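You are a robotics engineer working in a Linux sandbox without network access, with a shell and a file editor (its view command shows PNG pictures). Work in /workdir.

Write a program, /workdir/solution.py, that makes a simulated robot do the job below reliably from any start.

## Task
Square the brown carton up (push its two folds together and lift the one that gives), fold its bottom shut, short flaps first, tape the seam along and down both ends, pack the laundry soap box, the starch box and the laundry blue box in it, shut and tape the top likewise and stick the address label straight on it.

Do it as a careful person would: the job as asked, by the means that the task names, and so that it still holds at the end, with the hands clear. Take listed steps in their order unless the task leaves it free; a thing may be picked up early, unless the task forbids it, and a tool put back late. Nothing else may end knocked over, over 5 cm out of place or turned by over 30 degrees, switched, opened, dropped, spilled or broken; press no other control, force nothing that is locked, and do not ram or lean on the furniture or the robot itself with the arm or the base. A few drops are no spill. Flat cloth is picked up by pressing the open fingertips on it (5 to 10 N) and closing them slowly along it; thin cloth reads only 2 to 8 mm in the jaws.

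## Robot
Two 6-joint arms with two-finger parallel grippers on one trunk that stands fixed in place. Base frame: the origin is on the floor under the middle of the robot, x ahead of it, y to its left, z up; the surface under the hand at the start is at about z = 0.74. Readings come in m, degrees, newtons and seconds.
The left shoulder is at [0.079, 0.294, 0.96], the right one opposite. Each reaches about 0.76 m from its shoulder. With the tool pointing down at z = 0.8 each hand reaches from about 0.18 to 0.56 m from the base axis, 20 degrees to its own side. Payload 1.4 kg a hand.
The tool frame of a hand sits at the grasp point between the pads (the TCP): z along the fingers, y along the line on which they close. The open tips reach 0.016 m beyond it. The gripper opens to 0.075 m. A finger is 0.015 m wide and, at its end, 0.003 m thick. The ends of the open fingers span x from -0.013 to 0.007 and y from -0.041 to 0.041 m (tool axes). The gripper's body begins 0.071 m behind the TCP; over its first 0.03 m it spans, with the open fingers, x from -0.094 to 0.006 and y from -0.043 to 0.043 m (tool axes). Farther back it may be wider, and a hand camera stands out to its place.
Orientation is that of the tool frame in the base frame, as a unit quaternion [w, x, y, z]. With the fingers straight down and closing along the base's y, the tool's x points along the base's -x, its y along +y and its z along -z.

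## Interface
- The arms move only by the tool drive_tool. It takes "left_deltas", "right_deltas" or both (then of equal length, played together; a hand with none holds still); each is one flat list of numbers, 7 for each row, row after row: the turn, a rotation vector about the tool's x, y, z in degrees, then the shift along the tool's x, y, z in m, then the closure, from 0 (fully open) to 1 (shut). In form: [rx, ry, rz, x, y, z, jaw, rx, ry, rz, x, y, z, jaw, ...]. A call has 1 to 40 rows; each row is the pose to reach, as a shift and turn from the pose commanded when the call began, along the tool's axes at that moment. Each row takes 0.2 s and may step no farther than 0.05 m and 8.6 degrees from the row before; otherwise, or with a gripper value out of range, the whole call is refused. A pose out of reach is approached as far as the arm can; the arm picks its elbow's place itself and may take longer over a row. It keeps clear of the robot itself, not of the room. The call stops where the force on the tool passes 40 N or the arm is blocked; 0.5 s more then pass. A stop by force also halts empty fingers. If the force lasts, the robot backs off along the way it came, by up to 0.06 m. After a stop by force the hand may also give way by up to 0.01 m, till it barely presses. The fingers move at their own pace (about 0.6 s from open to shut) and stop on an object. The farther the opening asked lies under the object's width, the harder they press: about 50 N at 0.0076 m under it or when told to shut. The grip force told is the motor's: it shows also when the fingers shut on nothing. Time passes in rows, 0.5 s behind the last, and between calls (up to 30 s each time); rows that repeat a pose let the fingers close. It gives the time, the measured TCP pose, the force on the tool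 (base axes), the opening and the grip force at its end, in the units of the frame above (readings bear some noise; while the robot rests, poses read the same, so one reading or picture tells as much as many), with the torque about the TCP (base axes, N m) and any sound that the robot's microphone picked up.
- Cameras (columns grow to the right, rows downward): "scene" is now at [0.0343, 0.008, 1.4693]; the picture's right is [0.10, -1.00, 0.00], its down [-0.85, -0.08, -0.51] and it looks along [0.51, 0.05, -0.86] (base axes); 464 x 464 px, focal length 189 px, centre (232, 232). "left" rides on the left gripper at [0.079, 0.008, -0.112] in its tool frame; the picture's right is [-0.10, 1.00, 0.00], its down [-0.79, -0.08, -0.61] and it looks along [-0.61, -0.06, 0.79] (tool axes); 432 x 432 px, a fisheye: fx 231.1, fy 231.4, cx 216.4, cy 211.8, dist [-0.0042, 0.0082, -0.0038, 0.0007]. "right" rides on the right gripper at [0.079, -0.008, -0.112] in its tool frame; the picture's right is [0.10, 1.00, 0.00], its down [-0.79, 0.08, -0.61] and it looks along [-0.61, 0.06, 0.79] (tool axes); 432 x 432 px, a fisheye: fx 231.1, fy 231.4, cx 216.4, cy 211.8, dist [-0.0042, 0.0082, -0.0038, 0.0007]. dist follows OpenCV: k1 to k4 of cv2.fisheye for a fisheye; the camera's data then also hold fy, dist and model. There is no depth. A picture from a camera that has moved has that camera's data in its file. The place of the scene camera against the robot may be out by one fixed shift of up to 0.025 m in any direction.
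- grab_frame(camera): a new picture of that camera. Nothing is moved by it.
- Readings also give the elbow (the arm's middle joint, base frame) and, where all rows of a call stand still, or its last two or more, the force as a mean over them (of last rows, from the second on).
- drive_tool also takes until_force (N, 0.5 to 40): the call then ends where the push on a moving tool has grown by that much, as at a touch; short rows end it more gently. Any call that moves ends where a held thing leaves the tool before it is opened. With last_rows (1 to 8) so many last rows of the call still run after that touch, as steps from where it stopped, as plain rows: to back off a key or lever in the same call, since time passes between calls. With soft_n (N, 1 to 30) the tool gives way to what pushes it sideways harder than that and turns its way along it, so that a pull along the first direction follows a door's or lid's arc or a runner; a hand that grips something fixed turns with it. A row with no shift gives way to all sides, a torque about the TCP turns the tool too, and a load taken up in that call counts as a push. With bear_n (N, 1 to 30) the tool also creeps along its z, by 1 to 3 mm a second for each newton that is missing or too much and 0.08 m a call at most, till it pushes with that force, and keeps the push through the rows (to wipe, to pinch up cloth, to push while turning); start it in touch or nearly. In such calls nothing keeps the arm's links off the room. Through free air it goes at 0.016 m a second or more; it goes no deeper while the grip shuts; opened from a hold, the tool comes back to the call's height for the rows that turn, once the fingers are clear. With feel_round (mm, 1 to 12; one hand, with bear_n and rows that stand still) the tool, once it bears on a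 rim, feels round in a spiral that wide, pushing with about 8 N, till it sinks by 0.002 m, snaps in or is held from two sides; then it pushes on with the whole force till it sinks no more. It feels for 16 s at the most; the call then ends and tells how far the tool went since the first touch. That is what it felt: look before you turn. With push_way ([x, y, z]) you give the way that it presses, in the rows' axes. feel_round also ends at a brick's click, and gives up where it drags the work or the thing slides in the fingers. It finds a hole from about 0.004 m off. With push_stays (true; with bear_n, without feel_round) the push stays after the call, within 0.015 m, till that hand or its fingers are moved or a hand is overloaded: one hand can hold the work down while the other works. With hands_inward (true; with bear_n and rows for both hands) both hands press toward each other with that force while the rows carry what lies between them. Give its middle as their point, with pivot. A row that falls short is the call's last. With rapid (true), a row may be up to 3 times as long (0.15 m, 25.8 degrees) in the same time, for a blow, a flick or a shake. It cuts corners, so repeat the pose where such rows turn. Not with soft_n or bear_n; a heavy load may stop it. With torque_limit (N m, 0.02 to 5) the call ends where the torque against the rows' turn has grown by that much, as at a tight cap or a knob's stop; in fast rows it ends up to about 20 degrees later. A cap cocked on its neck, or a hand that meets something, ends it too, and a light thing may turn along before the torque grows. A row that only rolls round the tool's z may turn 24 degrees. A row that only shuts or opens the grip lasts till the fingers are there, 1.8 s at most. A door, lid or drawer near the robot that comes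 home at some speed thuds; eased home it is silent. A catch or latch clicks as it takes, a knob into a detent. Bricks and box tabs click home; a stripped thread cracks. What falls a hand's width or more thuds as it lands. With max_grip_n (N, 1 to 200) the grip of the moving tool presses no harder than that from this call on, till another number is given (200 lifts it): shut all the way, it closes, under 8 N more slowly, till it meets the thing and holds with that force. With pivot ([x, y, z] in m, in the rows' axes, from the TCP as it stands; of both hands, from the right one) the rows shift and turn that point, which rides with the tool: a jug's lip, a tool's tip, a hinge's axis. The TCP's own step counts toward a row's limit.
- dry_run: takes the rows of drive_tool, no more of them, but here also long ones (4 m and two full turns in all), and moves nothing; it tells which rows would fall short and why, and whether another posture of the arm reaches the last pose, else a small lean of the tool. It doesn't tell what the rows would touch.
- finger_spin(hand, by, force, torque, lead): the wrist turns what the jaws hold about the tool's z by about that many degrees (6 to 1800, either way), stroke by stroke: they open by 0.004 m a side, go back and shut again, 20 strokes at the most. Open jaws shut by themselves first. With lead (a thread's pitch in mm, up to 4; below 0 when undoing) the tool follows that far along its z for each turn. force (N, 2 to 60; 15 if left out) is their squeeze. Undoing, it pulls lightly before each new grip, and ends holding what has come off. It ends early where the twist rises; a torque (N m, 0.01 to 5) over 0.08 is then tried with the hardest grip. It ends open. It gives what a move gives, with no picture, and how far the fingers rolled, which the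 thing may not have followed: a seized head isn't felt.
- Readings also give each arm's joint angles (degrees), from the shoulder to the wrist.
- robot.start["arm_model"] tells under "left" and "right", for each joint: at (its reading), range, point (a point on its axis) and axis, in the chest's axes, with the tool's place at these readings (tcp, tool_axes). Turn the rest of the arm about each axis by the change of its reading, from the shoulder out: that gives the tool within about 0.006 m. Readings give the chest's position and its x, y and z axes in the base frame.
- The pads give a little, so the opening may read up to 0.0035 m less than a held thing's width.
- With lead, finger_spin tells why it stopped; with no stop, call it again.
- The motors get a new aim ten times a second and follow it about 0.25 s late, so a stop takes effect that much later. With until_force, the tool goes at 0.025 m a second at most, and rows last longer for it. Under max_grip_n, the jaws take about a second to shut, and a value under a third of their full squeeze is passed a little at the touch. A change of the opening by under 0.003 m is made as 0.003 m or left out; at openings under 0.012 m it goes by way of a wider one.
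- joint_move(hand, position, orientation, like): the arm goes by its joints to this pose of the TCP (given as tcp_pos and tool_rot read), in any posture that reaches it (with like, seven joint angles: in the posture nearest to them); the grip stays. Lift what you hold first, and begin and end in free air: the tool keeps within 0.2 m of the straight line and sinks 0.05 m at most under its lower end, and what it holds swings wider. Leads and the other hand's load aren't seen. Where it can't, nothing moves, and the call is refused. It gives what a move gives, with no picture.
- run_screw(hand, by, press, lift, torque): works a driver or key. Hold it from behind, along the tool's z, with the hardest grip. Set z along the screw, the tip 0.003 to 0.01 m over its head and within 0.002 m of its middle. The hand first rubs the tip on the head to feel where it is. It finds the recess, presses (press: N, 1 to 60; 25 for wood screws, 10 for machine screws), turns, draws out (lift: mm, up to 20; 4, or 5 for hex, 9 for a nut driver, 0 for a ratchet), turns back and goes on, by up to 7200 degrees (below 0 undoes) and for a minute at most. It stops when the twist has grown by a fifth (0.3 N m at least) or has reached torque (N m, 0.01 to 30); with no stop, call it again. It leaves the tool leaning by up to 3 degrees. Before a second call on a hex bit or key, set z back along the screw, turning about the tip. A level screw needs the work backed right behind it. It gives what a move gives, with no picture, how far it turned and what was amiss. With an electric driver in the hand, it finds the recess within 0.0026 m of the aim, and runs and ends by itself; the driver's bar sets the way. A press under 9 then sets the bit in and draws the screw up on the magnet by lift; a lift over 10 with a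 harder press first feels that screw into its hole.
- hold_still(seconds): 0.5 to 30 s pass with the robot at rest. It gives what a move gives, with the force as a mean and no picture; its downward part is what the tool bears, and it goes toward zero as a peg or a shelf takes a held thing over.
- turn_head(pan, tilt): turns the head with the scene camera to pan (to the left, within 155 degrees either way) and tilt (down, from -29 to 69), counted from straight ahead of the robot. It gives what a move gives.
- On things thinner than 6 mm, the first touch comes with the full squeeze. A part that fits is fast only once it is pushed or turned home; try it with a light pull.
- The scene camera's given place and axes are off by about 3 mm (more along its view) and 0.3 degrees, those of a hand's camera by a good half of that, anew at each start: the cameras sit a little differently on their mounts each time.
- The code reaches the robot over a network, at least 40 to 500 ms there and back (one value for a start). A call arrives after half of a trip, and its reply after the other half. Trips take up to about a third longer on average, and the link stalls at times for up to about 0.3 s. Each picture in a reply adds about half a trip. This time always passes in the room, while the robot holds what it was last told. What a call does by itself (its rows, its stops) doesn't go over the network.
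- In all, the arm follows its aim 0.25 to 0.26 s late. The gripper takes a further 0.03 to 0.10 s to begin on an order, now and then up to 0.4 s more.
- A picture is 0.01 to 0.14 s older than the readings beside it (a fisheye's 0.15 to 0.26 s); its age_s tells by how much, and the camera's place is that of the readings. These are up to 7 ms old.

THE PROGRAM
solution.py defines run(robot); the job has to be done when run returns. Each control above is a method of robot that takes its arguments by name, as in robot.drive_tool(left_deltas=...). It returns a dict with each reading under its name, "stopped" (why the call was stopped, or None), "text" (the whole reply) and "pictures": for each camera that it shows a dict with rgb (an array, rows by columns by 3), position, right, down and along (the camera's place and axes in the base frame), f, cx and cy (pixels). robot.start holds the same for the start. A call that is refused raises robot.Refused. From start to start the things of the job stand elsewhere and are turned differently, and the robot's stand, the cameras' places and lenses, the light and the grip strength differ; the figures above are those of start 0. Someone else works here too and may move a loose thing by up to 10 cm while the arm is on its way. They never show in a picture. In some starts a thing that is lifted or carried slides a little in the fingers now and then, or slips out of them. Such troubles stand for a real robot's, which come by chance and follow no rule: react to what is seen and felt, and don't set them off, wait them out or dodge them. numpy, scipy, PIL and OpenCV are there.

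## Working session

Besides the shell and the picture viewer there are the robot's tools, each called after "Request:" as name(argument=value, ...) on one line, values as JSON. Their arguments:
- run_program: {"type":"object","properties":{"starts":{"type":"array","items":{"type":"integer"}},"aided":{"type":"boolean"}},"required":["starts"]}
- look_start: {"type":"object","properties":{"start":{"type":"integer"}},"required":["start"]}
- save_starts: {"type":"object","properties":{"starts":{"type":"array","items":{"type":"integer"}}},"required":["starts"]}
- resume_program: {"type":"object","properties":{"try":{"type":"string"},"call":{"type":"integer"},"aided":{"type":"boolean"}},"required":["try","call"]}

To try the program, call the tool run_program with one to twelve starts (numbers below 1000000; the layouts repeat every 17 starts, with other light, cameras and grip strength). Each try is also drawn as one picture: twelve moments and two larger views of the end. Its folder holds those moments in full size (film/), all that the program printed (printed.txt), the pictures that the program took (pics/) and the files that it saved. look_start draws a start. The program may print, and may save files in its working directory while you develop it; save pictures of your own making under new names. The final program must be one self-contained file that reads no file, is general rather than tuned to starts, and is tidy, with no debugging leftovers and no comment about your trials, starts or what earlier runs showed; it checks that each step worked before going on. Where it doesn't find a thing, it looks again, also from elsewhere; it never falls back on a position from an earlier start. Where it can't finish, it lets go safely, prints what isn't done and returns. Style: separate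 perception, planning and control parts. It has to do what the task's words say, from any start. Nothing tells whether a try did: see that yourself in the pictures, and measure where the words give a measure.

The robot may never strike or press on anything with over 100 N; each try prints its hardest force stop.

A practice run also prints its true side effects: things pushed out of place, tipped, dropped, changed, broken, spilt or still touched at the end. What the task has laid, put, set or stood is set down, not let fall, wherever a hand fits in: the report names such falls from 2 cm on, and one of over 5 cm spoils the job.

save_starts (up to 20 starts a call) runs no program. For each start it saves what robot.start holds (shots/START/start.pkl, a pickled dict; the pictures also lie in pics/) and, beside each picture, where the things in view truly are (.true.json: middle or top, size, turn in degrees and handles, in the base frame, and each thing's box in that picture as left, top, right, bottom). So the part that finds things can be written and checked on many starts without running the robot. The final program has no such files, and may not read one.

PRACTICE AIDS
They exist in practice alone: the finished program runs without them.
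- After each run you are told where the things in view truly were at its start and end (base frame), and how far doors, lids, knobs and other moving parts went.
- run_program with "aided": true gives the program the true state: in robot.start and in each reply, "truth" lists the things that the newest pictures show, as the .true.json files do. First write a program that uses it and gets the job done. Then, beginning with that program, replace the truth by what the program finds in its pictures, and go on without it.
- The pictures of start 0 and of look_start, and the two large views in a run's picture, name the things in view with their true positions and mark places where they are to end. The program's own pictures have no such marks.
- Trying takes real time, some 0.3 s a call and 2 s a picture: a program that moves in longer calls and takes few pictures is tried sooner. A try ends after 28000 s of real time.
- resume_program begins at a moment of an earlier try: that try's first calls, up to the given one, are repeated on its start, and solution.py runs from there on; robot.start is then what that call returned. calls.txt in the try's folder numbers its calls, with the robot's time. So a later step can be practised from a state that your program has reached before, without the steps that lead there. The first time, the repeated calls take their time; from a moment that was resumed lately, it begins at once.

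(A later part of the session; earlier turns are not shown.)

Request:
run_program(starts=[44,45,46,47,48,49,50,51,52,53,54,55], aided=false)

```text
start 44: the program ran to its end; ended at 1259 s after 551 calls; force stops 0; side effects: none; picture: runs/103_start44/film.png
truly, at the start (base frame, m): brown carton middle [0.333, 0.02, 0.742], turned -66.0 degrees; laundry soap box middle [0.253, 0.214, 0.755], turned -147.0 degrees; brown carton inside top [0.294, 0.003, 0.813], turned -66.0 degrees; starch box middle [0.361, 0.224, 0.758], turned -14.0 degrees; laundry blue box middle [0.283, 0.36, 0.757], turned -176.0 degrees; address label middle [0.483, 0.223, 0.815], turned -53.0 degrees; brown carton left bottom flap middle [0.247, 0.015, 0.748], turned to 0.0 degrees (shut 90.0, open 0.0); brown carton front bottom flap middle [0.256, -0.015, 0.742], turned to 0.0 degrees (shut 90.0, open 0.0); brown carton left wall middle [0.32, 0.047, 0.748], turned to 2.0 degrees (shut 90.0, open 0.0); brown carton back bottom flap middle [0.314, -0.142, 0.751], turned to 0.0 degrees (shut 90.0, open 0.0); brown carton back wall middle [0.39, -0.107, 0.751], turned to 178.0 degrees (shut 90.0, open 0.0); brown carton left top flap middle [0.393, 0.08, 0.748], turned to 0.0 degrees (shut 90.0, open 0.0); brown carton front top flap middle [0.409, 0.055, 0.742], turned to 0.0 degrees (shut 90.0, open 0.0); label feeder middle [0.504, 0.239, 0.777], turned -53.0 degrees; brown carton back top flap middle [0.467, -0.073, 0.751], turned to 0.0 degrees (shut 90.0, open 0.0); blue tape gun middle [0.388, -0.403, 0.769], turned 5.0 degrees
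truly, at the end (base frame, m): brown carton middle [0.46, -0.112, 0.79], turned -54.0 degrees; brown carton inside top [0.402, -0.154, 0.748], turned -54.0 degrees; address label middle [0.42, -0.141, 0.84], turned -146.0 degrees; blue tape gun middle [0.392, -0.409, 0.769], turned 5.0 degrees
truly, parts that move: brown carton left bottom flap turns from 90 (shut) to 0 (open) degrees: 0 at the start, 0 to 142.9 on the way, 89.7 at the end; brown carton front bottom flap turns from 90 (shut) to 0 (open) degrees: 0 at the start, -1.5 to 90.4 on the way, 90 at the end; brown carton left wall turns from 90 (shut) to 0 (open) degrees: 2 at the start, 2 to 135 on the way, 88.5 at the end; brown carton back bottom flap turns from 90 (shut) to 0 (open) degrees: 0 at the start, -19.3 to 90.4 on the way, 90 at the end; brown carton back wall turns from 90 (shut) to 0 (open) degrees: 178 at the start, 45 to 178 on the way, 91.5 at the end; brown carton left top flap turns from 90 (shut) to 0 (open) degrees: 0 at the start, 0 to 129.3 on the way, 90 at the end; brown carton front top flap turns from 90 (shut) to 0 (open) degrees: 0 at the start, -21.6 to 90.3 on the way, 90.3 at the end; brown carton back top flap turns from 90 (shut) to 0 (open) degrees: 0 at the start, -0.5 to 90.4 on the way, 90 at the end
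Mishap: the laundry soap box is not where it should be
Mishap: a move was stopped in row 5 (right hand): the held thing left the tool; the commanded pose is now the measured one
The label covers 104% of its size on the carton and is 1.8 degrees off straight.
The carton is packed, taped and labelled.

start 45: the program ran to its end; ended at 963 s after 553 calls; force stops 0; side effects: none; picture: runs/103_start45/film.png
truly, at the start (base frame, m): laundry soap box middle [0.473, 0.226, 0.755], turned 20.0 degrees; brown carton inside top [0.497, -0.076, 0.813], turned -130.0 degrees; starch box middle [0.391, 0.1, 0.758], turned 167.0 degrees; laundry blue box middle [0.365, 0.196, 0.757], turned -122.0 degrees; address label middle [0.636, 0.173, 0.815], turned -95.0 degrees; brown carton back bottom flap middle [0.375, -0.156, 0.751], turned to 0.0 degrees (shut 90.0, open 0.0); brown carton right bottom flap middle [0.358, -0.181, 0.744], turned to -0.0 degrees (shut 90.0, open 0.0); brown carton back wall middle [0.439, -0.21, 0.751], turned to 178.0 degrees (shut 90.0, open 0.0); brown carton front bottom flap middle [0.465, -0.049, 0.742], turned to 0.0 degrees (shut 90.0, open 0.0); brown carton left bottom flap middle [0.487, -0.028, 0.748], turned to 0.0 degrees (shut 90.0, open 0.0); brown carton back top flap middle [0.503, -0.264, 0.751], turned to 0.0 degrees (shut 90.0, open 0.0); brown carton left wall middle [0.548, -0.08, 0.748], turned to 2.0 degrees (shut 90.0, open 0.0); brown carton front top flap middle [0.593, -0.157, 0.742], turned to 0.0 degrees (shut 90.0, open 0.0); label feeder middle [0.662, 0.171, 0.777], turned -95.0 degrees; brown carton left top flap middle [0.609, -0.131, 0.748], turned to 0.0 degrees (shut 90.0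, open 0.0)
truly, at the end (base frame, m): brown carton middle [0.41, -0.208, 0.79], turned 127.0 degrees; brown carton inside top [0.467, -0.165, 0.748], turned 127.0 degrees; address label middle [0.449, -0.181, 0.841], turned -143.0 degrees
truly, parts that move: brown carton back bottom flap turns from 90 (shut) to 0 (open) degrees: 0 at the start, -18.7 to 90.4 on the way, 90 at the end; brown carton right bottom flap turns from 90 (shut) to 0 (open) degrees: -0 at the start, -1.5 to 143.7 on the way, 89.7 at the end; brown carton back wall turns from 90 (shut) to 0 (open) degrees: 178 at the start, 45 to 178 on the way, 92.8 at the end; brown carton front bottom flap turns from 90 (shut) to 0 (open) degrees: 0 at the start, -1.5 to 90.4 on the way, 90 at the end; brown carton left bottom flap turns from 90 (shut) to 0 (open) degrees: 0 at the start, 0 to 140.3 on the way, 89.7 at the end; brown carton back top flap turns from 90 (shut) to 0 (open) degrees: 0 at the start, -13.6 to 90.3 on the way, 90.2 at the end; brown carton left wall turns from 90 (shut) to 0 (open) degrees: 2 at the start, 2 to 135 on the way, 87.2 at the end; brown carton front top flap turns from 90 (shut) to 0 (open) degrees: 0 at the start, -0.3 to 90.4 on the way, 90.3 at the end
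Mishap: the laundry soap box is not where it should be
The label covers 104% of its size on the carton and is 0.0 degrees off straight.
The carton is packed, taped and labelled.

start 46: the program ran to its end; ended at 1011 s after 524 calls; force stops 0; side effects: none; picture: runs/103_start46/film.png
truly, at the start (base frame, m): laundry soap box middle [0.326, 0.03, 0.755], turned -90.0 degrees; brown carton inside top [0.428, -0.18, 0.813], turned -90.0 degrees; starch box middle [0.353, 0.202, 0.758], turned 81.0 degrees; laundry blue box middle [0.465, 0.214, 0.757], turned -158.0 degrees; address label middle [0.58, 0.06, 0.815], turned -90.0 degrees; brown carton left bottom flap middle [0.39, -0.15, 0.748], turned to 0.0 degrees (shut 90.0, open 0.0); brown carton front bottom flap middle [0.386, -0.18, 0.742], turned to 0.0 degrees (shut 90.0, open 0.0); brown carton left wall middle [0.47, -0.15, 0.748], turned to 2.0 degrees (shut 90.0, open 0.0); brown carton back bottom flap middle [0.386, -0.32, 0.751], turned to 0.0 degrees (shut 90.0, open 0.0); brown carton back wall middle [0.47, -0.32, 0.751], turned to 178.0 degrees (shut 90.0, open 0.0); brown carton left top flap middle [0.55, -0.15, 0.748], turned to 0.0 degrees (shut 90.0, open 0.0); brown carton front top flap middle [0.554, -0.18, 0.742], turned to 0.0 degrees (shut 90.0, open 0.0); brown carton back top flap middle [0.554, -0.32, 0.751], turned to 0.0 degrees (shut 90.0, open 0.0); label feeder middle [0.606, 0.06, 0.777], turned -90.0 degrees
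truly, at the end (base frame, m): brown carton middle [0.481, -0.107, 0.79], turned -52.0 degrees; brown carton inside top [0.425, -0.152, 0.748], turned -52.0 degrees; address label middle [0.438, -0.142, 0.84], turned -144.0 degrees; blue tape gun middle [0.49, -0.553, 0.769], turned 5.0 degrees
truly, parts that move: brown carton left bottom flap turns from 90 (shut) to 0 (open) degrees: 0 at the start, 0 to 139.4 on the way, 89.7 at the end; brown carton front bottom flap turns from 90 (shut) to 0 (open) degrees: 0 at the start, -1.5 to 90.3 on the way, 90 at the end; brown carton left wall turns from 90 (shut) to 0 (open) degrees: 2 at the start, 2 to 135 on the way, 87.7 at the end; brown carton back bottom flap turns from 90 (shut) to 0 (open) degrees: 0 at the start, -16.6 to 90.4 on the way, 90 at the end; brown carton back wall turns from 90 (shut) to 0 (open) degrees: 178 at the start, 45 to 178 on the way, 92.3 at the end; brown carton left top flap turns from 90 (shut) to 0 (open) degrees: 0 at the start, 0 to 131.7 on the way, 90 at the end; brown carton front top flap turns from 90 (shut) to 0 (open) degrees: 0 at the start, -21.6 to 90.3 on the way, 90.3 at the end; brown carton back top flap turns from 90 (shut) to 0 (open) degrees: 0 at the start, 0 to 90.4 on the way, 90 at the end
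The label covers 110% of its size on the carton and is 2.1 degrees off straight.
The carton is packed, taped and labelled.

start 47: the program ran to its end; ended at 1159 s after 557 calls; force stops 0; side effects: none; picture: runs/103_start47/film.png
truly, at the start (base frame, m): brown carton middle [0.493, -0.137, 0.742], turned -77.0 degrees; laundry soap box middle [0.449, 0.066, 0.755], turned 2.0 degrees; brown carton inside top [0.452, -0.147, 0.813], turned -77.0 degrees; starch box middle [0.368, 0.193, 0.758], turned 167.0 degrees; laundry blue box middle [0.5, 0.289, 0.757], turned -77.0 degrees; address label middle [0.566, 0.174, 0.815], turned -89.0 degrees; brown carton left bottom flap middle [0.408, -0.126, 0.748], turned to 0.0 degrees (shut 90.0, open 0.0); brown carton front bottom flap middle [0.411, -0.157, 0.742], turned to 0.0 degrees (shut 90.0, open 0.0); brown carton left wall middle [0.486, -0.108, 0.748], turned to 2.0 degrees (shut 90.0, open 0.0); brown carton back bottom flap middle [0.444, -0.293, 0.751], turned to 0.0 degrees (shut 90.0, open 0.0); brown carton left top flap middle [0.564, -0.089, 0.748], turned to 0.0 degrees (shut 90.0, open 0.0); brown carton back wall middle [0.525, -0.273, 0.751], turned to 178.0 degrees (shut 90.0, open 0.0); brown carton front top flap middle [0.574, -0.118, 0.742], turned to 0.0 degrees (shut 90.0, open 0.0); brown carton back top flap middle [0.607, -0.254, 0.751], turned to 0.0 degrees (shut 90.0, open 0.0)
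truly, at the end (base frame, m): brown carton middle [0.488, -0.105, 0.79], turned -53.0 degrees; brown carton inside top [0.43, -0.148, 0.748], turned -53.0 degrees; address label middle [0.45, -0.138, 0.84], turned -144.0 degrees
truly, parts that move: brown carton left bottom flap turns from 90 (shut) to 0 (open) degrees: 0 at the start, 0 to 139.4 on the way, 89.7 at the end; brown carton front bottom flap turns from 90 (shut) to 0 (open) degrees: 0 at the start, -1.5 to 90.4 on the way, 90 at the end; brown carton left wall turns from 90 (shut) to 0 (open) degrees: 2 at the start, 2 to 135 on the way, 87.2 at the end; brown carton back bottom flap turns from 90 (shut) to 0 (open) degrees: 0 at the start, -16.8 to 90.3 on the way, 90 at the end; brown carton left top flap turns from 90 (shut) to 0 (open) degrees: 0 at the start, 0 to 125.8 on the way, 90 at the end; brown carton back wall turns from 90 (shut) to 0 (open) degrees: 178 at the start, 45 to 178 on the way, 92.8 at the end; brown carton front top flap turns from 90 (shut) to 0 (open) degrees: 0 at the start, -19.2 to 90.4 on the way, 90.3 at the end; brown carton back top flap turns from 90 (shut) to 0 (open) degrees: 0 at the start, 0 to 90.4 on the way, 90 at the end
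The label covers 106% of its size on the carton and is 0.7 degrees off straight.
The carton is packed, taped and labelled.

start 48: the program ran to its end; ended at 1013 s after 547 calls; force stops 0; side effects: none; picture: runs/103_start48/film.png
truly, at the start (base frame, m): brown carton middle [0.337, -0.164, 0.742], turned -75.0 degrees; laundry soap box middle [0.468, 0.249, 0.755], turned -4.0 degrees; brown carton inside top [0.296, -0.175, 0.813], turned -75.0 degrees; starch box middle [0.333, 0.058, 0.758], turned 55.0 degrees; laundry blue box middle [0.322, 0.25, 0.757], turned -122.0 degrees; address label middle [0.505, 0.065, 0.815], turned -85.0 degrees; brown carton left wall middle [0.329, -0.135, 0.748], turned to 2.0 degrees (shut 90.0, open 0.0); brown carton back wall middle [0.373, -0.299, 0.751], turned to 178.0 degrees (shut 90.0, open 0.0); brown carton left bottom flap middle [0.252, -0.156, 0.748], turned to 0.0 degrees (shut 90.0, open 0.0); brown carton front bottom flap middle [0.256, -0.186, 0.742], turned to 0.0 degrees (shut 90.0, open 0.0); brown carton back bottom flap middle [0.292, -0.321, 0.751], turned to 0.0 degrees (shut 90.0, open 0.0); brown carton left top flap middle [0.406, -0.114, 0.748], turned to 0.0 degrees (shut 90.0, open 0.0); brown carton front top flap middle [0.418, -0.142, 0.742], turned to 0.0 degrees (shut 90.0, open 0.0); brown carton back top flap middle [0.454, -0.278, 0.751], turned to 0.0 degrees (shut 90.0, open 0.0); label feeder middle [0.531, 0.067, 0.777], turned -85.0 degrees; blue tape gun middle [0.438, -0.503, 0.769], turned 5.0 degrees
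truly, at the end (base frame, m): brown carton middle [0.474, -0.101, 0.79], turned -59.0 degrees; brown carton inside top [0.413, -0.139, 0.748], turned -59.0 degrees; address label middle [0.433, -0.126, 0.841], turned -149.0 degrees; blue tape gun middle [0.442, -0.505, 0.769], turned 5.0 degrees
truly, parts that move: brown carton left wall turns from 90 (shut) to 0 (open) degrees: 2 at the start, 2 to 135 on the way, 88.9 at the end; brown carton back wall turns from 90 (shut) to 0 (open) degrees: 178 at the start, 45 to 178 on the way, 91.1 at the end; brown carton left bottom flap turns from 90 (shut) to 0 (open) degrees: 0 at the start, 0 to 143.3 on the way, 89.7 at the end; brown carton front bottom flap turns from 90 (shut) to 0 (open) degrees: 0 at the start, -1.4 to 90.4 on the way, 90 at the end; brown carton back bottom flap turns from 90 (shut) to 0 (open) degrees: 0 at the start, -25.5 to 90.4 on the way, 90 at the end; brown carton left top flap turns from 90 (shut) to 0 (open) degrees: 0 at the start, 0 to 127.7 on the way, 90 at the end; brown carton front top flap turns from 90 (shut) to 0 (open) degrees: 0 at the start, -21.2 to 90.4 on the way, 90.3 at the end; brown carton back top flap turns from 90 (shut) to 0 (open) degrees: 0 at the start, -1.5 to 90.4 on the way, 90 at the end
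The label covers 104% of its size on the carton and is 0.6 degrees off straight.
The carton is packed, taped and labelled.

start 49: the program ran to its end; ended at 1082 s after 594 calls; force stops 0; side effects: none; picture: runs/103_start49/film.png
truly, at the start (base frame, m): laundry soap box middle [0.426, -0.081, 0.755], turned 23.0 degrees; brown carton inside top [0.489, -0.224, 0.813], turned -125.0 degrees; starch box middle [0.534, 0.229, 0.758], turned 71.0 degrees; laundry blue box middle [0.406, 0.125, 0.757], turned -14.0 degrees; address label middle [0.58, 0.085, 0.815], turned -99.0 degrees; brown carton back bottom flap middle [0.375, -0.316, 0.751], turned to 0.0 degrees (shut 90.0, open 0.0); brown carton front bottom flap middle [0.454, -0.201, 0.742], turned to 0.0 degrees (shut 90.0, open 0.0); brown carton left bottom flap middle [0.475, -0.178, 0.748], turned to 0.0 degrees (shut 90.0, open 0.0); brown carton right bottom flap middle [0.361, -0.343, 0.744], turned to -0.0 degrees (shut 90.0, open 0.0); label feeder middle [0.606, 0.081, 0.777], turned -99.0 degrees; brown carton back wall middle [0.444, -0.363, 0.751], turned to 178.0 degrees (shut 90.0, open 0.0); brown carton left wall middle [0.54, -0.223, 0.748], turned to 2.0 degrees (shut 90.0, open 0.0); brown carton left top flap middle [0.606, -0.269, 0.748], turned to 0.0 degrees (shut 90.0, open 0.0); brown carton back top flap middle [0.513, -0.411, 0.751], turned to 0.0 degrees (shut 90.0, open 0.0)
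truly, at the end (base frame, m): brown carton middle [0.403, -0.198, 0.79], turned 126.0 degrees; brown carton inside top [0.461, -0.155, 0.748], turned 126.0 degrees; address label middle [0.444, -0.169, 0.84], turned -144.0 degrees
truly, parts that move: brown carton back bottom flap turns from 90 (shut) to 0 (open) degrees: 0 at the start, -18.1 to 90.4 on the way, 90 at the end; brown carton front bottom flap turns from 90 (shut) to 0 (open) degrees: 0 at the start, -1.5 to 90.4 on the way, 90 at the end; brown carton left bottom flap turns from 90 (shut) to 0 (open) degrees: 0 at the start, 0 to 140.7 on the way, 89.7 at the end; brown carton right bottom flap turns from 90 (shut) to 0 (open) degrees: -0 at the start, -1.5 to 142.8 on the way, 89.7 at the end; brown carton back wall turns from 90 (shut) to 0 (open) degrees: 178 at the start, 45 to 178 on the way, 92.8 at the end; brown carton left wall turns from 90 (shut) to 0 (open) degrees: 2 at the start, 2 to 135 on the way, 87.2 at the end; brown carton left top flap turns from 90 (shut) to 0 (open) degrees: 0 at the start, 0 to 128.4 on the way, 89.9 at the end; brown carton back top flap turns from 90 (shut) to 0 (open) degrees: 0 at the start, -12.4 to 90.4 on the way, 90.2 at the end
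Mishap: the starch box has been moved
Mishap: a move was stopped in row 5 (right hand): the held thing left the tool; the commanded pose is now the measured one
The label covers 105% of its size on the carton and is 0.0 degrees off straight.
The carton is packed, taped and labelled.

start 50: the program ran to its end; ended at 999 s after 590 calls; force stops 0; side effects: none; picture: runs/103_start50/film.png
truly, at the start (base frame, m): brown carton middle [0.504, -0.197, 0.742], turned -83.0 degrees; laundry soap box middle [0.443, 0.046, 0.755], turned 3.0 degrees; brown carton inside top [0.462, -0.202, 0.813], turned -83.0 degrees; starch box middle [0.579, -0.018, 0.758], turned 142.0 degrees; laundry blue box middle [0.678, 0.075, 0.757], turned 169.0 degrees; address label middle [0.7, -0.056, 0.815], turned -102.0 degrees; brown carton front bottom flap middle [0.421, -0.208, 0.742], turned to 0.0 degrees (shut 90.0, open 0.0); brown carton left bottom flap middle [0.421, -0.177, 0.748], turned to 0.0 degrees (shut 90.0, open 0.0); brown carton back bottom flap middle [0.438, -0.346, 0.751], turned to 0.0 degrees (shut 90.0, open 0.0); brown carton left wall middle [0.5, -0.167, 0.748], turned to 2.0 degrees (shut 90.0, open 0.0); brown carton back wall middle [0.522, -0.336, 0.751], turned to 178.0 degrees (shut 90.0, open 0.0); brown carton left top flap middle [0.58, -0.157, 0.748], turned to 0.0 degrees (shut 90.0, open 0.0); brown carton front top flap middle [0.587, -0.187, 0.742], turned to 0.0 degrees (shut 90.0, open 0.0); brown carton back top flap middle [0.605, -0.325, 0.751], turned to 0.0 degrees (shut 90.0, open 0.0)
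truly, at the end (base frame, m): brown carton middle [0.428, -0.215, 0.79], turned 123.0 degrees; brown carton inside top [0.488, -0.176, 0.748], turned 123.0 degrees; address label middle [0.468, -0.19, 0.84], turned -146.0 degrees
truly, parts that move: brown carton front bottom flap turns from 90 (shut) to 0 (open) degrees: 0 at the start, -1.4 to 90.4 on the way, 90 at the end; brown carton left bottom flap turns from 90 (shut) to 0 (open) degrees: 0 at the start, 0 to 146.9 on the way, 89.7 at the end; brown carton back bottom flap turns from 90 (shut) to 0 (open) degrees: 0 at the start, -18.2 to 90.3 on the way, 90 at the end; brown carton left wall turns from 90 (shut) to 0 (open) degrees: 2 at the start, 2 to 135 on the way, 88.8 at the end; brown carton back wall turns from 90 (shut) to 0 (open) degrees: 178 at the start, 45 to 178 on the way, 91.2 at the end; brown carton left top flap turns from 90 (shut) to 0 (open) degrees: 0 at the start, -14.1 to 124.2 on the way, 89.9 at the end; brown carton front top flap turns from 90 (shut) to 0 (open) degrees: 0 at the start, -1.5 to 90.4 on the way, 90.3 at the end; brown carton back top flap turns from 90 (shut) to 0 (open) degrees: 0 at the start, -0.1 to 90.4 on the way, 90.2 at the end
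The label covers 103% of its size on the carton and is 0.0 degrees off straight.
The carton is packed, taped and labelled.

start 51: the program ran to its end; ended at 1077 s after 531 calls; force stops 0; side effects: none; picture: runs/103_start51/film.png
truly, at the start (base frame, m): brown carton middle [0.445, -0.089, 0.742], turned -88.0 degrees; laundry soap box middle [0.358, 0.17, 0.755], turned -145.0 degrees; brown carton inside top [0.403, -0.09, 0.813], turned -88.0 degrees; starch box middle [0.535, 0.088, 0.758], turned -168.0 degrees; laundry blue box middle [0.346, 0.267, 0.757], turned 44.0 degrees; address label middle [0.499, 0.216, 0.815], turned -71.0 degrees; label feeder middle [0.523, 0.225, 0.777], turned -71.0 degrees; brown carton left bottom flap middle [0.364, -0.061, 0.748], turned to 0.0 degrees (shut 90.0, open 0.0); brown carton front bottom flap middle [0.361, -0.092, 0.742], turned to 0.0 degrees (shut 90.0, open 0.0); brown carton back bottom flap middle [0.366, -0.231, 0.751], turned to 0.0 degrees (shut 90.0, open 0.0); brown carton left wall middle [0.444, -0.059, 0.748], turned to 2.0 degrees (shut 90.0, open 0.0); brown carton back wall middle [0.45, -0.228, 0.751], turned to 178.0 degrees (shut 90.0, open 0.0); brown carton left top flap middle [0.524, -0.056, 0.748], turned to 0.0 degrees (shut 90.0, open 0.0); brown carton front top flap middle [0.529, -0.086, 0.742], turned to 0.0 degrees (shut 90.0, open 0.0); brown carton back top flap middle [0.534, -0.225, 0.751], turned to 0.0 degrees (shut 90.0, open 0.0)
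truly, at the end (base frame, m): brown carton middle [0.481, -0.122, 0.79], turned -58.0 degrees; brown carton inside top [0.42, -0.16, 0.748], turned -58.0 degrees; address label middle [0.438, -0.152, 0.84], turned -150.0 degrees; brown carton back wall middle [0.361, -0.202, 0.79], turned to 91.5 degrees (shut 90.0, open 0.0)
truly, parts that move: brown carton left bottom flap turns from 90 (shut) to 0 (open) degrees: 0 at the start, 0 to 143.3 on the way, 89.7 at the end; brown carton front bottom flap turns from 90 (shut) to 0 (open) degrees: 0 at the start, -1.5 to 90.4 on the way, 90 at the end; brown carton back bottom flap turns from 90 (shut) to 0 (open) degrees: 0 at the start, -18.9 to 90.4 on the way, 90 at the end; brown carton left wall turns from 90 (shut) to 0 (open) degrees: 2 at the start, 2 to 135 on the way, 88.5 at the end; brown carton back wall turns from 90 (shut) to 0 (open) degrees: 178 at the start, 45 to 178 on the way, 91.5 at the end; brown carton left top flap turns from 90 (shut) to 0 (open) degrees: 0 at the start, 0 to 131.6 on the way, 90 at the end; brown carton front top flap turns from 90 (shut) to 0 (open) degrees: 0 at the start, -20.6 to 90.4 on the way, 90.3 at the end; brown carton back top flap turns from 90 (shut) to 0 (open) degrees: 0 at the start, -1 to 90.4 on the way, 90 at the end
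Mishap: the laundry blue box is not where it should be
The label covers 107% of its size on the carton and is 0.0 degrees off straight.
The carton is packed, taped and labelled.

start 52: the program ran to its end; ended at 992 s after 563 calls; force stops 0; side effects: none; picture: runs/103_start52/film.png
truly, at the start (base frame, m): laundry soap box middle [0.372, 0.26, 0.755], turned -2.0 degrees; brown carton inside top [0.504, -0.099, 0.813], turned -122.0 degrees; starch box middle [0.349, -0.026, 0.758], turned 8.0 degrees; laundry blue box middle [0.432, 0.166, 0.757], turned -160.0 degrees; address label middle [0.57, 0.127, 0.815], turned -57.0 degrees; brown carton back bottom flap middle [0.394, -0.195, 0.751], turned to 0.0 degrees (shut 90.0, open 0.0); brown carton right bottom flap middle [0.381, -0.223, 0.744], turned to -0.0 degrees (shut 90.0, open 0.0); brown carton front bottom flap middle [0.469, -0.077, 0.742], turned to 0.0 degrees (shut 90.0, open 0.0); brown carton left bottom flap middle [0.488, -0.054, 0.748], turned to 0.0 degrees (shut 90.0, open 0.0); brown carton back wall middle [0.465, -0.24, 0.751], turned to 178.0 degrees (shut 90.0, open 0.0); brown carton left wall middle [0.556, -0.096, 0.748], turned to 2.0 degrees (shut 90.0, open 0.0); label feeder middle [0.592, 0.142, 0.777], turned -57.0 degrees; brown carton back top flap middle [0.536, -0.285, 0.751], turned to 0.0 degrees (shut 90.0, open 0.0); brown carton left top flap middle [0.623, -0.139, 0.748], turned to 0.0 degrees (shut 90.0, open 0.0); blue tape gun middle [0.488, -0.453, 0.769], turned 5.0 degrees
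truly, at the end (base frame, m): brown carton middle [0.355, -0.182, 0.79], turned 125.0 degrees; brown carton inside top [0.414, -0.14, 0.748], turned 125.0 degrees; address label middle [0.394, -0.157, 0.84], turned -145.0 degrees
truly, parts that move: brown carton back bottom flap turns from 90 (shut) to 0 (open) degrees: 0 at the start, -18.1 to 90.4 on the way, 90 at the end; brown carton right bottom flap turns from 90 (shut) to 0 (open) degrees: -0 at the start, -1.5 to 142.4 on the way, 89.7 at the end; brown carton front bottom flap turns from 90 (shut) to 0 (open) degrees: 0 at the start, -1.4 to 90.3 on the way, 90 at the end; brown carton left bottom flap turns from 90 (shut) to 0 (open) degrees: 0 at the start, 0 to 144 on the way, 89.7 at the end; brown carton back wall turns from 90 (shut) to 0 (open) degrees: 178 at the start, 45 to 178 on the way, 90.8 at the end; brown carton left wall turns from 90 (shut) to 0 (open) degrees: 2 at the start, 2 to 135 on the way, 89.2 at the end; brown carton back top flap turns from 90 (shut) to 0 (open) degrees: 0 at the start, -21.5 to 90.3 on the way, 90.2 at the end; brown carton left top flap turns from 90 (shut) to 0 (open) degrees: 0 at the start, 0 to 128.9 on the way, 89.9 at the end
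Mishap: a move was stopped in row 17 (left hand): the held thing left the tool; the commanded pose is now the measured one
The label covers 104% of its size on the carton and is 0.0 degrees off straight.
The carton is packed, taped and labelled.

start 53: the program ran to its end; ended at 1131 s after 579 calls; force stops 0; side effects: none; picture: runs/103_start53/film.png
truly, at the start (base frame, m): laundry soap box middle [0.445, 0.152, 0.755], turned 131.0 degrees; brown carton inside top [0.41, -0.291, 0.813], turned -93.0 degrees; starch box middle [0.403, -0.06, 0.758], turned -54.0 degrees; laundry blue box middle [0.668, 0.046, 0.757], turned 52.0 degrees; address label middle [0.546, -0.096, 0.815], turned -78.0 degrees; brown carton front bottom flap middle [0.369, -0.289, 0.742], turned to 0.0 degrees (shut 90.0, open 0.0); brown carton left bottom flap middle [0.374, -0.259, 0.748], turned to 0.0 degrees (shut 90.0, open 0.0); brown carton back bottom flap middle [0.362, -0.429, 0.751], turned to 0.0 degrees (shut 90.0, open 0.0); brown carton left wall middle [0.454, -0.263, 0.748], turned to 2.0 degrees (shut 90.0, open 0.0); brown carton back wall middle [0.446, -0.433, 0.751], turned to 178.0 degrees (shut 90.0, open 0.0); brown carton left top flap middle [0.534, -0.267, 0.748], turned to 0.0 degrees (shut 90.0, open 0.0); brown carton front top flap middle [0.536, -0.297, 0.742], turned to 0.0 degrees (shut 90.0, open 0.0); brown carton back top flap middle [0.529, -0.437, 0.751], turned to 0.0 degrees (shut 90.0, open 0.0); label feeder middle [0.571, -0.091, 0.777], turned -78.0 degrees
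truly, at the end (base frame, m): brown carton middle [0.503, -0.224, 0.79], turned -63.0 degrees; address label middle [0.46, -0.245, 0.84], turned -151.0 degrees; brown carton back wall middle [0.379, -0.296, 0.79], turned to 92.6 degrees (shut 90.0, open 0.0); brown carton back top flap middle [0.41, -0.279, 0.838], turned to 90.1 degrees (shut 90.0, open 0.0); brown carton right top flap middle [0.47, -0.319, 0.834], turned to 90.0 degrees (shut 90.0, open 0.0)
truly, parts that move: brown carton front bottom flap turns from 90 (shut) to 0 (open) degrees: 0 at the start, -1.5 to 90.4 on the way, 90 at the end; brown carton left bottom flap turns from 90 (shut) to 0 (open) degrees: 0 at the start, 0 to 141 on the way, 89.7 at the end; brown carton back bottom flap turns from 90 (shut) to 0 (open) degrees: 0 at the start, -17.1 to 90.4 on the way, 90 at the end; brown carton left wall turns from 90 (shut) to 0 (open) degrees: 2 at the start, 2 to 135 on the way, 87.4 at the end; brown carton back wall turns from 90 (shut) to 0 (open) degrees: 178 at the start, 45 to 178 on the way, 92.6 at the end; brown carton left top flap turns from 90 (shut) to 0 (open) degrees: 0 at the start, 0 to 133.8 on the way, 90 at the end; brown carton front top flap turns from 90 (shut) to 0 (open) degrees: 0 at the start, -18.1 to 90.4 on the way, 90.3 at the end; brown carton back top flap turns from 90 (shut) to 0 (open) degrees: 0 at the start, 0 to 90.4 on the way, 90.1 at the end
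Mishap: the starch box has been moved
The label covers 108% of its size on the carton and is 1.1 degrees off straight.
The carton is packed, taped and labelled.

start 54: the program ran to its end; ended at 1293 s after 602 calls; force stops 0; side effects: none; picture: runs/103_start54/film.png
truly, at the start (base frame, m): brown carton middle [0.382, -0.169, 0.742], turned -62.0 degrees; laundry soap box middle [0.408, 0.114, 0.755], turned -2.0 degrees; brown carton inside top [0.345, -0.189, 0.813], turned -62.0 degrees; starch box middle [0.368, 0.264, 0.758], turned 86.0 degrees; laundry blue box middle [0.298, 0.144, 0.757], turned -147.0 degrees; address label middle [0.58, 0.116, 0.815], turned -66.0 degrees; brown carton front bottom flap middle [0.308, -0.209, 0.742], turned to 0.0 degrees (shut 90.0, open 0.0); brown carton left wall middle [0.367, -0.143, 0.748], turned to 2.0 degrees (shut 90.0, open 0.0); brown carton left bottom flap middle [0.297, -0.181, 0.748], turned to 0.0 degrees (shut 90.0, open 0.0); brown carton back wall middle [0.448, -0.293, 0.751], turned to 178.0 degrees (shut 90.0, open 0.0); brown carton back bottom flap middle [0.374, -0.332, 0.751], turned to 0.0 degrees (shut 90.0, open 0.0); brown carton front top flap middle [0.456, -0.13, 0.742], turned to 0.0 degrees (shut 90.0, open 0.0); brown carton left top flap middle [0.438, -0.105, 0.748], turned to 0.0 degrees (shut 90.0, open 0.0); brown carton back top flap middle [0.522, -0.253, 0.751], turned to 0.0 degrees (shut 90.0, open 0.0); blue tape gun middle [0.438, -0.503, 0.769], turned 5.0 degrees; leaflet middle [0.781, -0.196, 0.873], turned -92.0 degrees
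truly, at the end (base frame, m): brown carton middle [0.5, -0.091, 0.79], turned -53.0 degrees; brown carton inside top [0.443, -0.134, 0.748], turned -53.0 degrees; address label middle [0.461, -0.12, 0.84], turned -143.0 degrees; blue tape gun middle [0.437, -0.507, 0.769], turned 6.0 degrees
truly, parts that move: brown carton front bottom flap turns from 90 (shut) to 0 (open) degrees: 0 at the start, -1.5 to 90.4 on the way, 90 at the end; brown carton left wall turns from 90 (shut) to 0 (open) degrees: 2 at the start, 2 to 135 on the way, 87.2 at the end; brown carton left bottom flap turns from 90 (shut) to 0 (open) degrees: 0 at the start, 0 to 140.4 on the way, 89.7 at the end; brown carton back wall turns from 90 (shut) to 0 (open) degrees: 178 at the start, 45 to 178 on the way, 92.8 at the end; brown carton back bottom flap turns from 90 (shut) to 0 (open) degrees: 0 at the start, -20.2 to 90.4 on the way, 90 at the end; brown carton front top flap turns from 90 (shut) to 0 (open) degrees: 0 at the start, -21.9 to 90.3 on the way, 90.3 at the end; brown carton left top flap turns from 90 (shut) to 0 (open) degrees: 0 at the start, 0 to 131.8 on the way, 90 at the end; brown carton back top flap turns from 90 (shut) to 0 (open) degrees: 0 at the start, 0 to 90.4 on the way, 90 at the end
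Mishap: the laundry soap box is not where it should be
The label covers 103% of its size on the carton and is 0.0 degrees off straight.
The carton is packed, taped and labelled.

start 55: the program ran to its end; ended at 1026 s after 539 calls; force stops 0; side effects: none; picture: runs/103_start55/film.png
truly, at the start (base frame, m): brown carton middle [0.47, -0.187, 0.742], turned -85.0 degrees; laundry soap box middle [0.387, 0.256, 0.755], turned -7.0 degrees; brown carton inside top [0.428, -0.191, 0.813], turned -85.0 degrees; starch box middle [0.484, 0.056, 0.758], turned 106.0 degrees; laundry blue box middle [0.477, -0.032, 0.757], turned 16.0 degrees; address label middle [0.588, 0.15, 0.815], turned -97.0 degrees; brown carton left bottom flap middle [0.388, -0.165, 0.748], turned to 0.0 degrees (shut 90.0, open 0.0); brown carton front bottom flap middle [0.387, -0.195, 0.742], turned to 0.0 degrees (shut 90.0, open 0.0); brown carton left wall middle [0.467, -0.157, 0.748], turned to 2.0 degrees (shut 90.0, open 0.0); brown carton back bottom flap middle [0.4, -0.334, 0.751], turned to 0.0 degrees (shut 90.0, open 0.0); brown carton left top flap middle [0.547, -0.149, 0.748], turned to 0.0 degrees (shut 90.0, open 0.0); brown carton back wall middle [0.484, -0.326, 0.751], turned to 178.0 degrees (shut 90.0, open 0.0); brown carton front top flap middle [0.554, -0.179, 0.742], turned to 0.0 degrees (shut 90.0, open 0.0); brown carton back top flap middle [0.567, -0.318, 0.751], turned to 0.0 degrees (shut 90.0, open 0.0); blue tape gun middle [0.488, -0.503, 0.769], turned 5.0 degrees
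truly, at the end (base frame, m): brown carton middle [0.468, -0.111, 0.79], turned -53.0 degrees; brown carton inside top [0.411, -0.154, 0.748], turned -53.0 degrees; address label middle [0.429, -0.142, 0.84], turned -145.0 degrees
truly, parts that move: brown carton left bottom flap turns from 90 (shut) to 0 (open) degrees: 0 at the start, 0 to 141.3 on the way, 89.7 at the end; brown carton front bottom flap turns from 90 (shut) to 0 (open) degrees: 0 at the start, -1.5 to 90.3 on the way, 90 at the end; brown carton left wall turns from 90 (shut) to 0 (open) degrees: 2 at the start, 2 to 135 on the way, 87.2 at the end; brown carton back bottom flap turns from 90 (shut) to 0 (open) degrees: 0 at the start, -17 to 90.4 on the way, 90 at the end; brown carton left top flap turns from 90 (shut) to 0 (open) degrees: 0 at the start, 0 to 130.9 on the way, 90 at the end; brown carton back wall turns from 90 (shut) to 0 (open) degrees: 178 at the start, 45 to 178 on the way, 92.8 at the end; brown carton front top flap turns from 90 (shut) to 0 (open) degrees: 0 at the start, -20.1 to 90.4 on the way, 90.3 at the end; brown carton back top flap turns from 90 (shut) to 0 (open) degrees: 0 at the start, -0.5 to 90.4 on the way, 90.1 at the end
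The label covers 105% of its size on the carton and is 1.3 degrees off straight.
The carton is packed, taped and labelled.
```

```bash
cd /workdir; ls; ls runs | tail -20; cmp solution.py old/clean_103.py && echo same; ls runs/103_start44 runs/103_start44/film
```

```text
__pycache__
a1.py
a2.py
a3.py
a4.py
a5.py
a6.py
armerr.pkl
dev.py
e_.py
ed.py
exp
fake.py
final.py
go.sh
lay.py
layouts.py
ld.py
lg.sh
lib
lib.py
lq.sh
mk.py
mk.sh
mont.py
off.py
off1.py
off2.py
off3.py
off4.py
off5.py
old
p1.py
p2.py
pics
pm.py
rs.sh
runs
sc.sh
shots
solution.py
sq.sh
src
start0
t1.py
t2.py
t3.py
t4.py
t5.py
t6.py
t7.py
t8.py
t9.py
v
why.py
100_start35
100_start36
100_start37
100_start39
100_start40
100_start43
101_start32
102_start32
103_start44
103_start45
103_start46
103_start47
103_start48
103_start49
103_start50
103_start51
103_start52
103_start53
103_start54
103_start55
same
runs/103_start44:
calls.txt
film
film.png
pics
printed.txt
solution.py

runs/103_start44/film:
00_0s.png
01_64s.png
02_106s.png
03_173s.png
04_264s.png
05_387s.png
06_533s.png
07_598s.png
08_748s.png
09_860s.png
10_1062s.png
11_1259s.png
```

View /workdir/runs/103_start44/film.png

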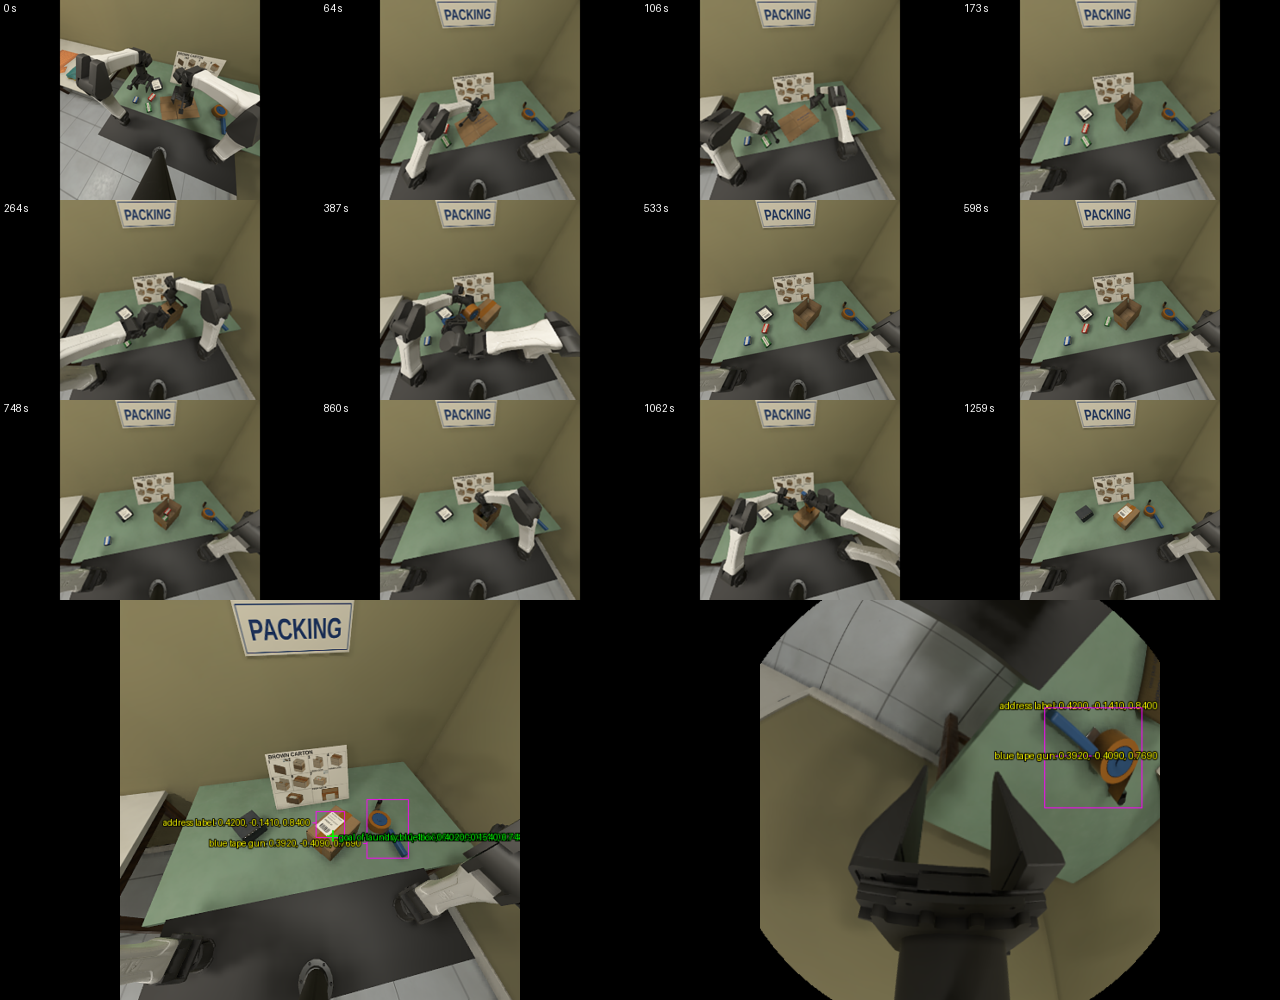

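```bash
cd /workdir; for n in 44 45 46 47 48 49 50 51 52 53 54 55; do echo "== $n"; cat runs/103_start$n/printed.txt | cut -c1-220; done; ls shots | head -50
```

```text
== 44
Mishap: the laundry soap box is not where it should be
Mishap: a move was stopped in row 5 (right hand): the held thing left the tool; the commanded pose is now the measured one
The label covers 104% of its size on the carton and is 1.8 degrees off straight.
The carton is packed, taped and labelled.
== 45
Mishap: the laundry soap box is not where it should be
The label covers 104% of its size on the carton and is 0.0 degrees off straight.
The carton is packed, taped and labelled.
== 46
The label covers 110% of its size on the carton and is 2.1 degrees off straight.
The carton is packed, taped and labelled.
== 47
The label covers 106% of its size on the carton and is 0.7 degrees off straight.
The carton is packed, taped and labelled.
== 48
The label covers 104% of its size on the carton and is 0.6 degrees off straight.
The carton is packed, taped and labelled.
== 49
Mishap: the starch box has been moved
Mishap: a move was stopped in row 5 (right hand): the held thing left the tool; the commanded pose is now the measured one
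The label covers 105% of its size on the carton and is 0.0 degrees off straight.
The carton is packed, taped and labelled.
== 50
The label covers 103% of its size on the carton and is 0.0 degrees off straight.
The carton is packed, taped and labelled.
== 51
Mishap: the laundry blue box is not where it should be
The label covers 107% of its size on the carton and is 0.0 degrees off straight.
The carton is packed, taped and labelled.
== 52
Mishap: a move was stopped in row 17 (left hand): the held thing left the tool; the commanded pose is now the measured one
The label covers 104% of its size on the carton and is 0.0 degrees off straight.
The carton is packed, taped and labelled.
== 53
Mishap: the starch box has been moved
The label covers 108% of its size on the carton and is 1.1 degrees off straight.
The carton is packed, taped and labelled.
== 54
Mishap: the laundry soap box is not where it should be
The label covers 103% of its size on the carton and is 0.0 degrees off straight.
The carton is packed, taped and labelled.
== 55
The label covers 105% of its size on the carton and is 1.3 degrees off straight.
The carton is packed, taped and labelled.
0
1
10
100
101
102
103
104
105
106
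107
108
109
11
110
111
112
113
114
115
116
117
118
12
13
14
15
16
2
29
3
4
5
6
7
8
9
```

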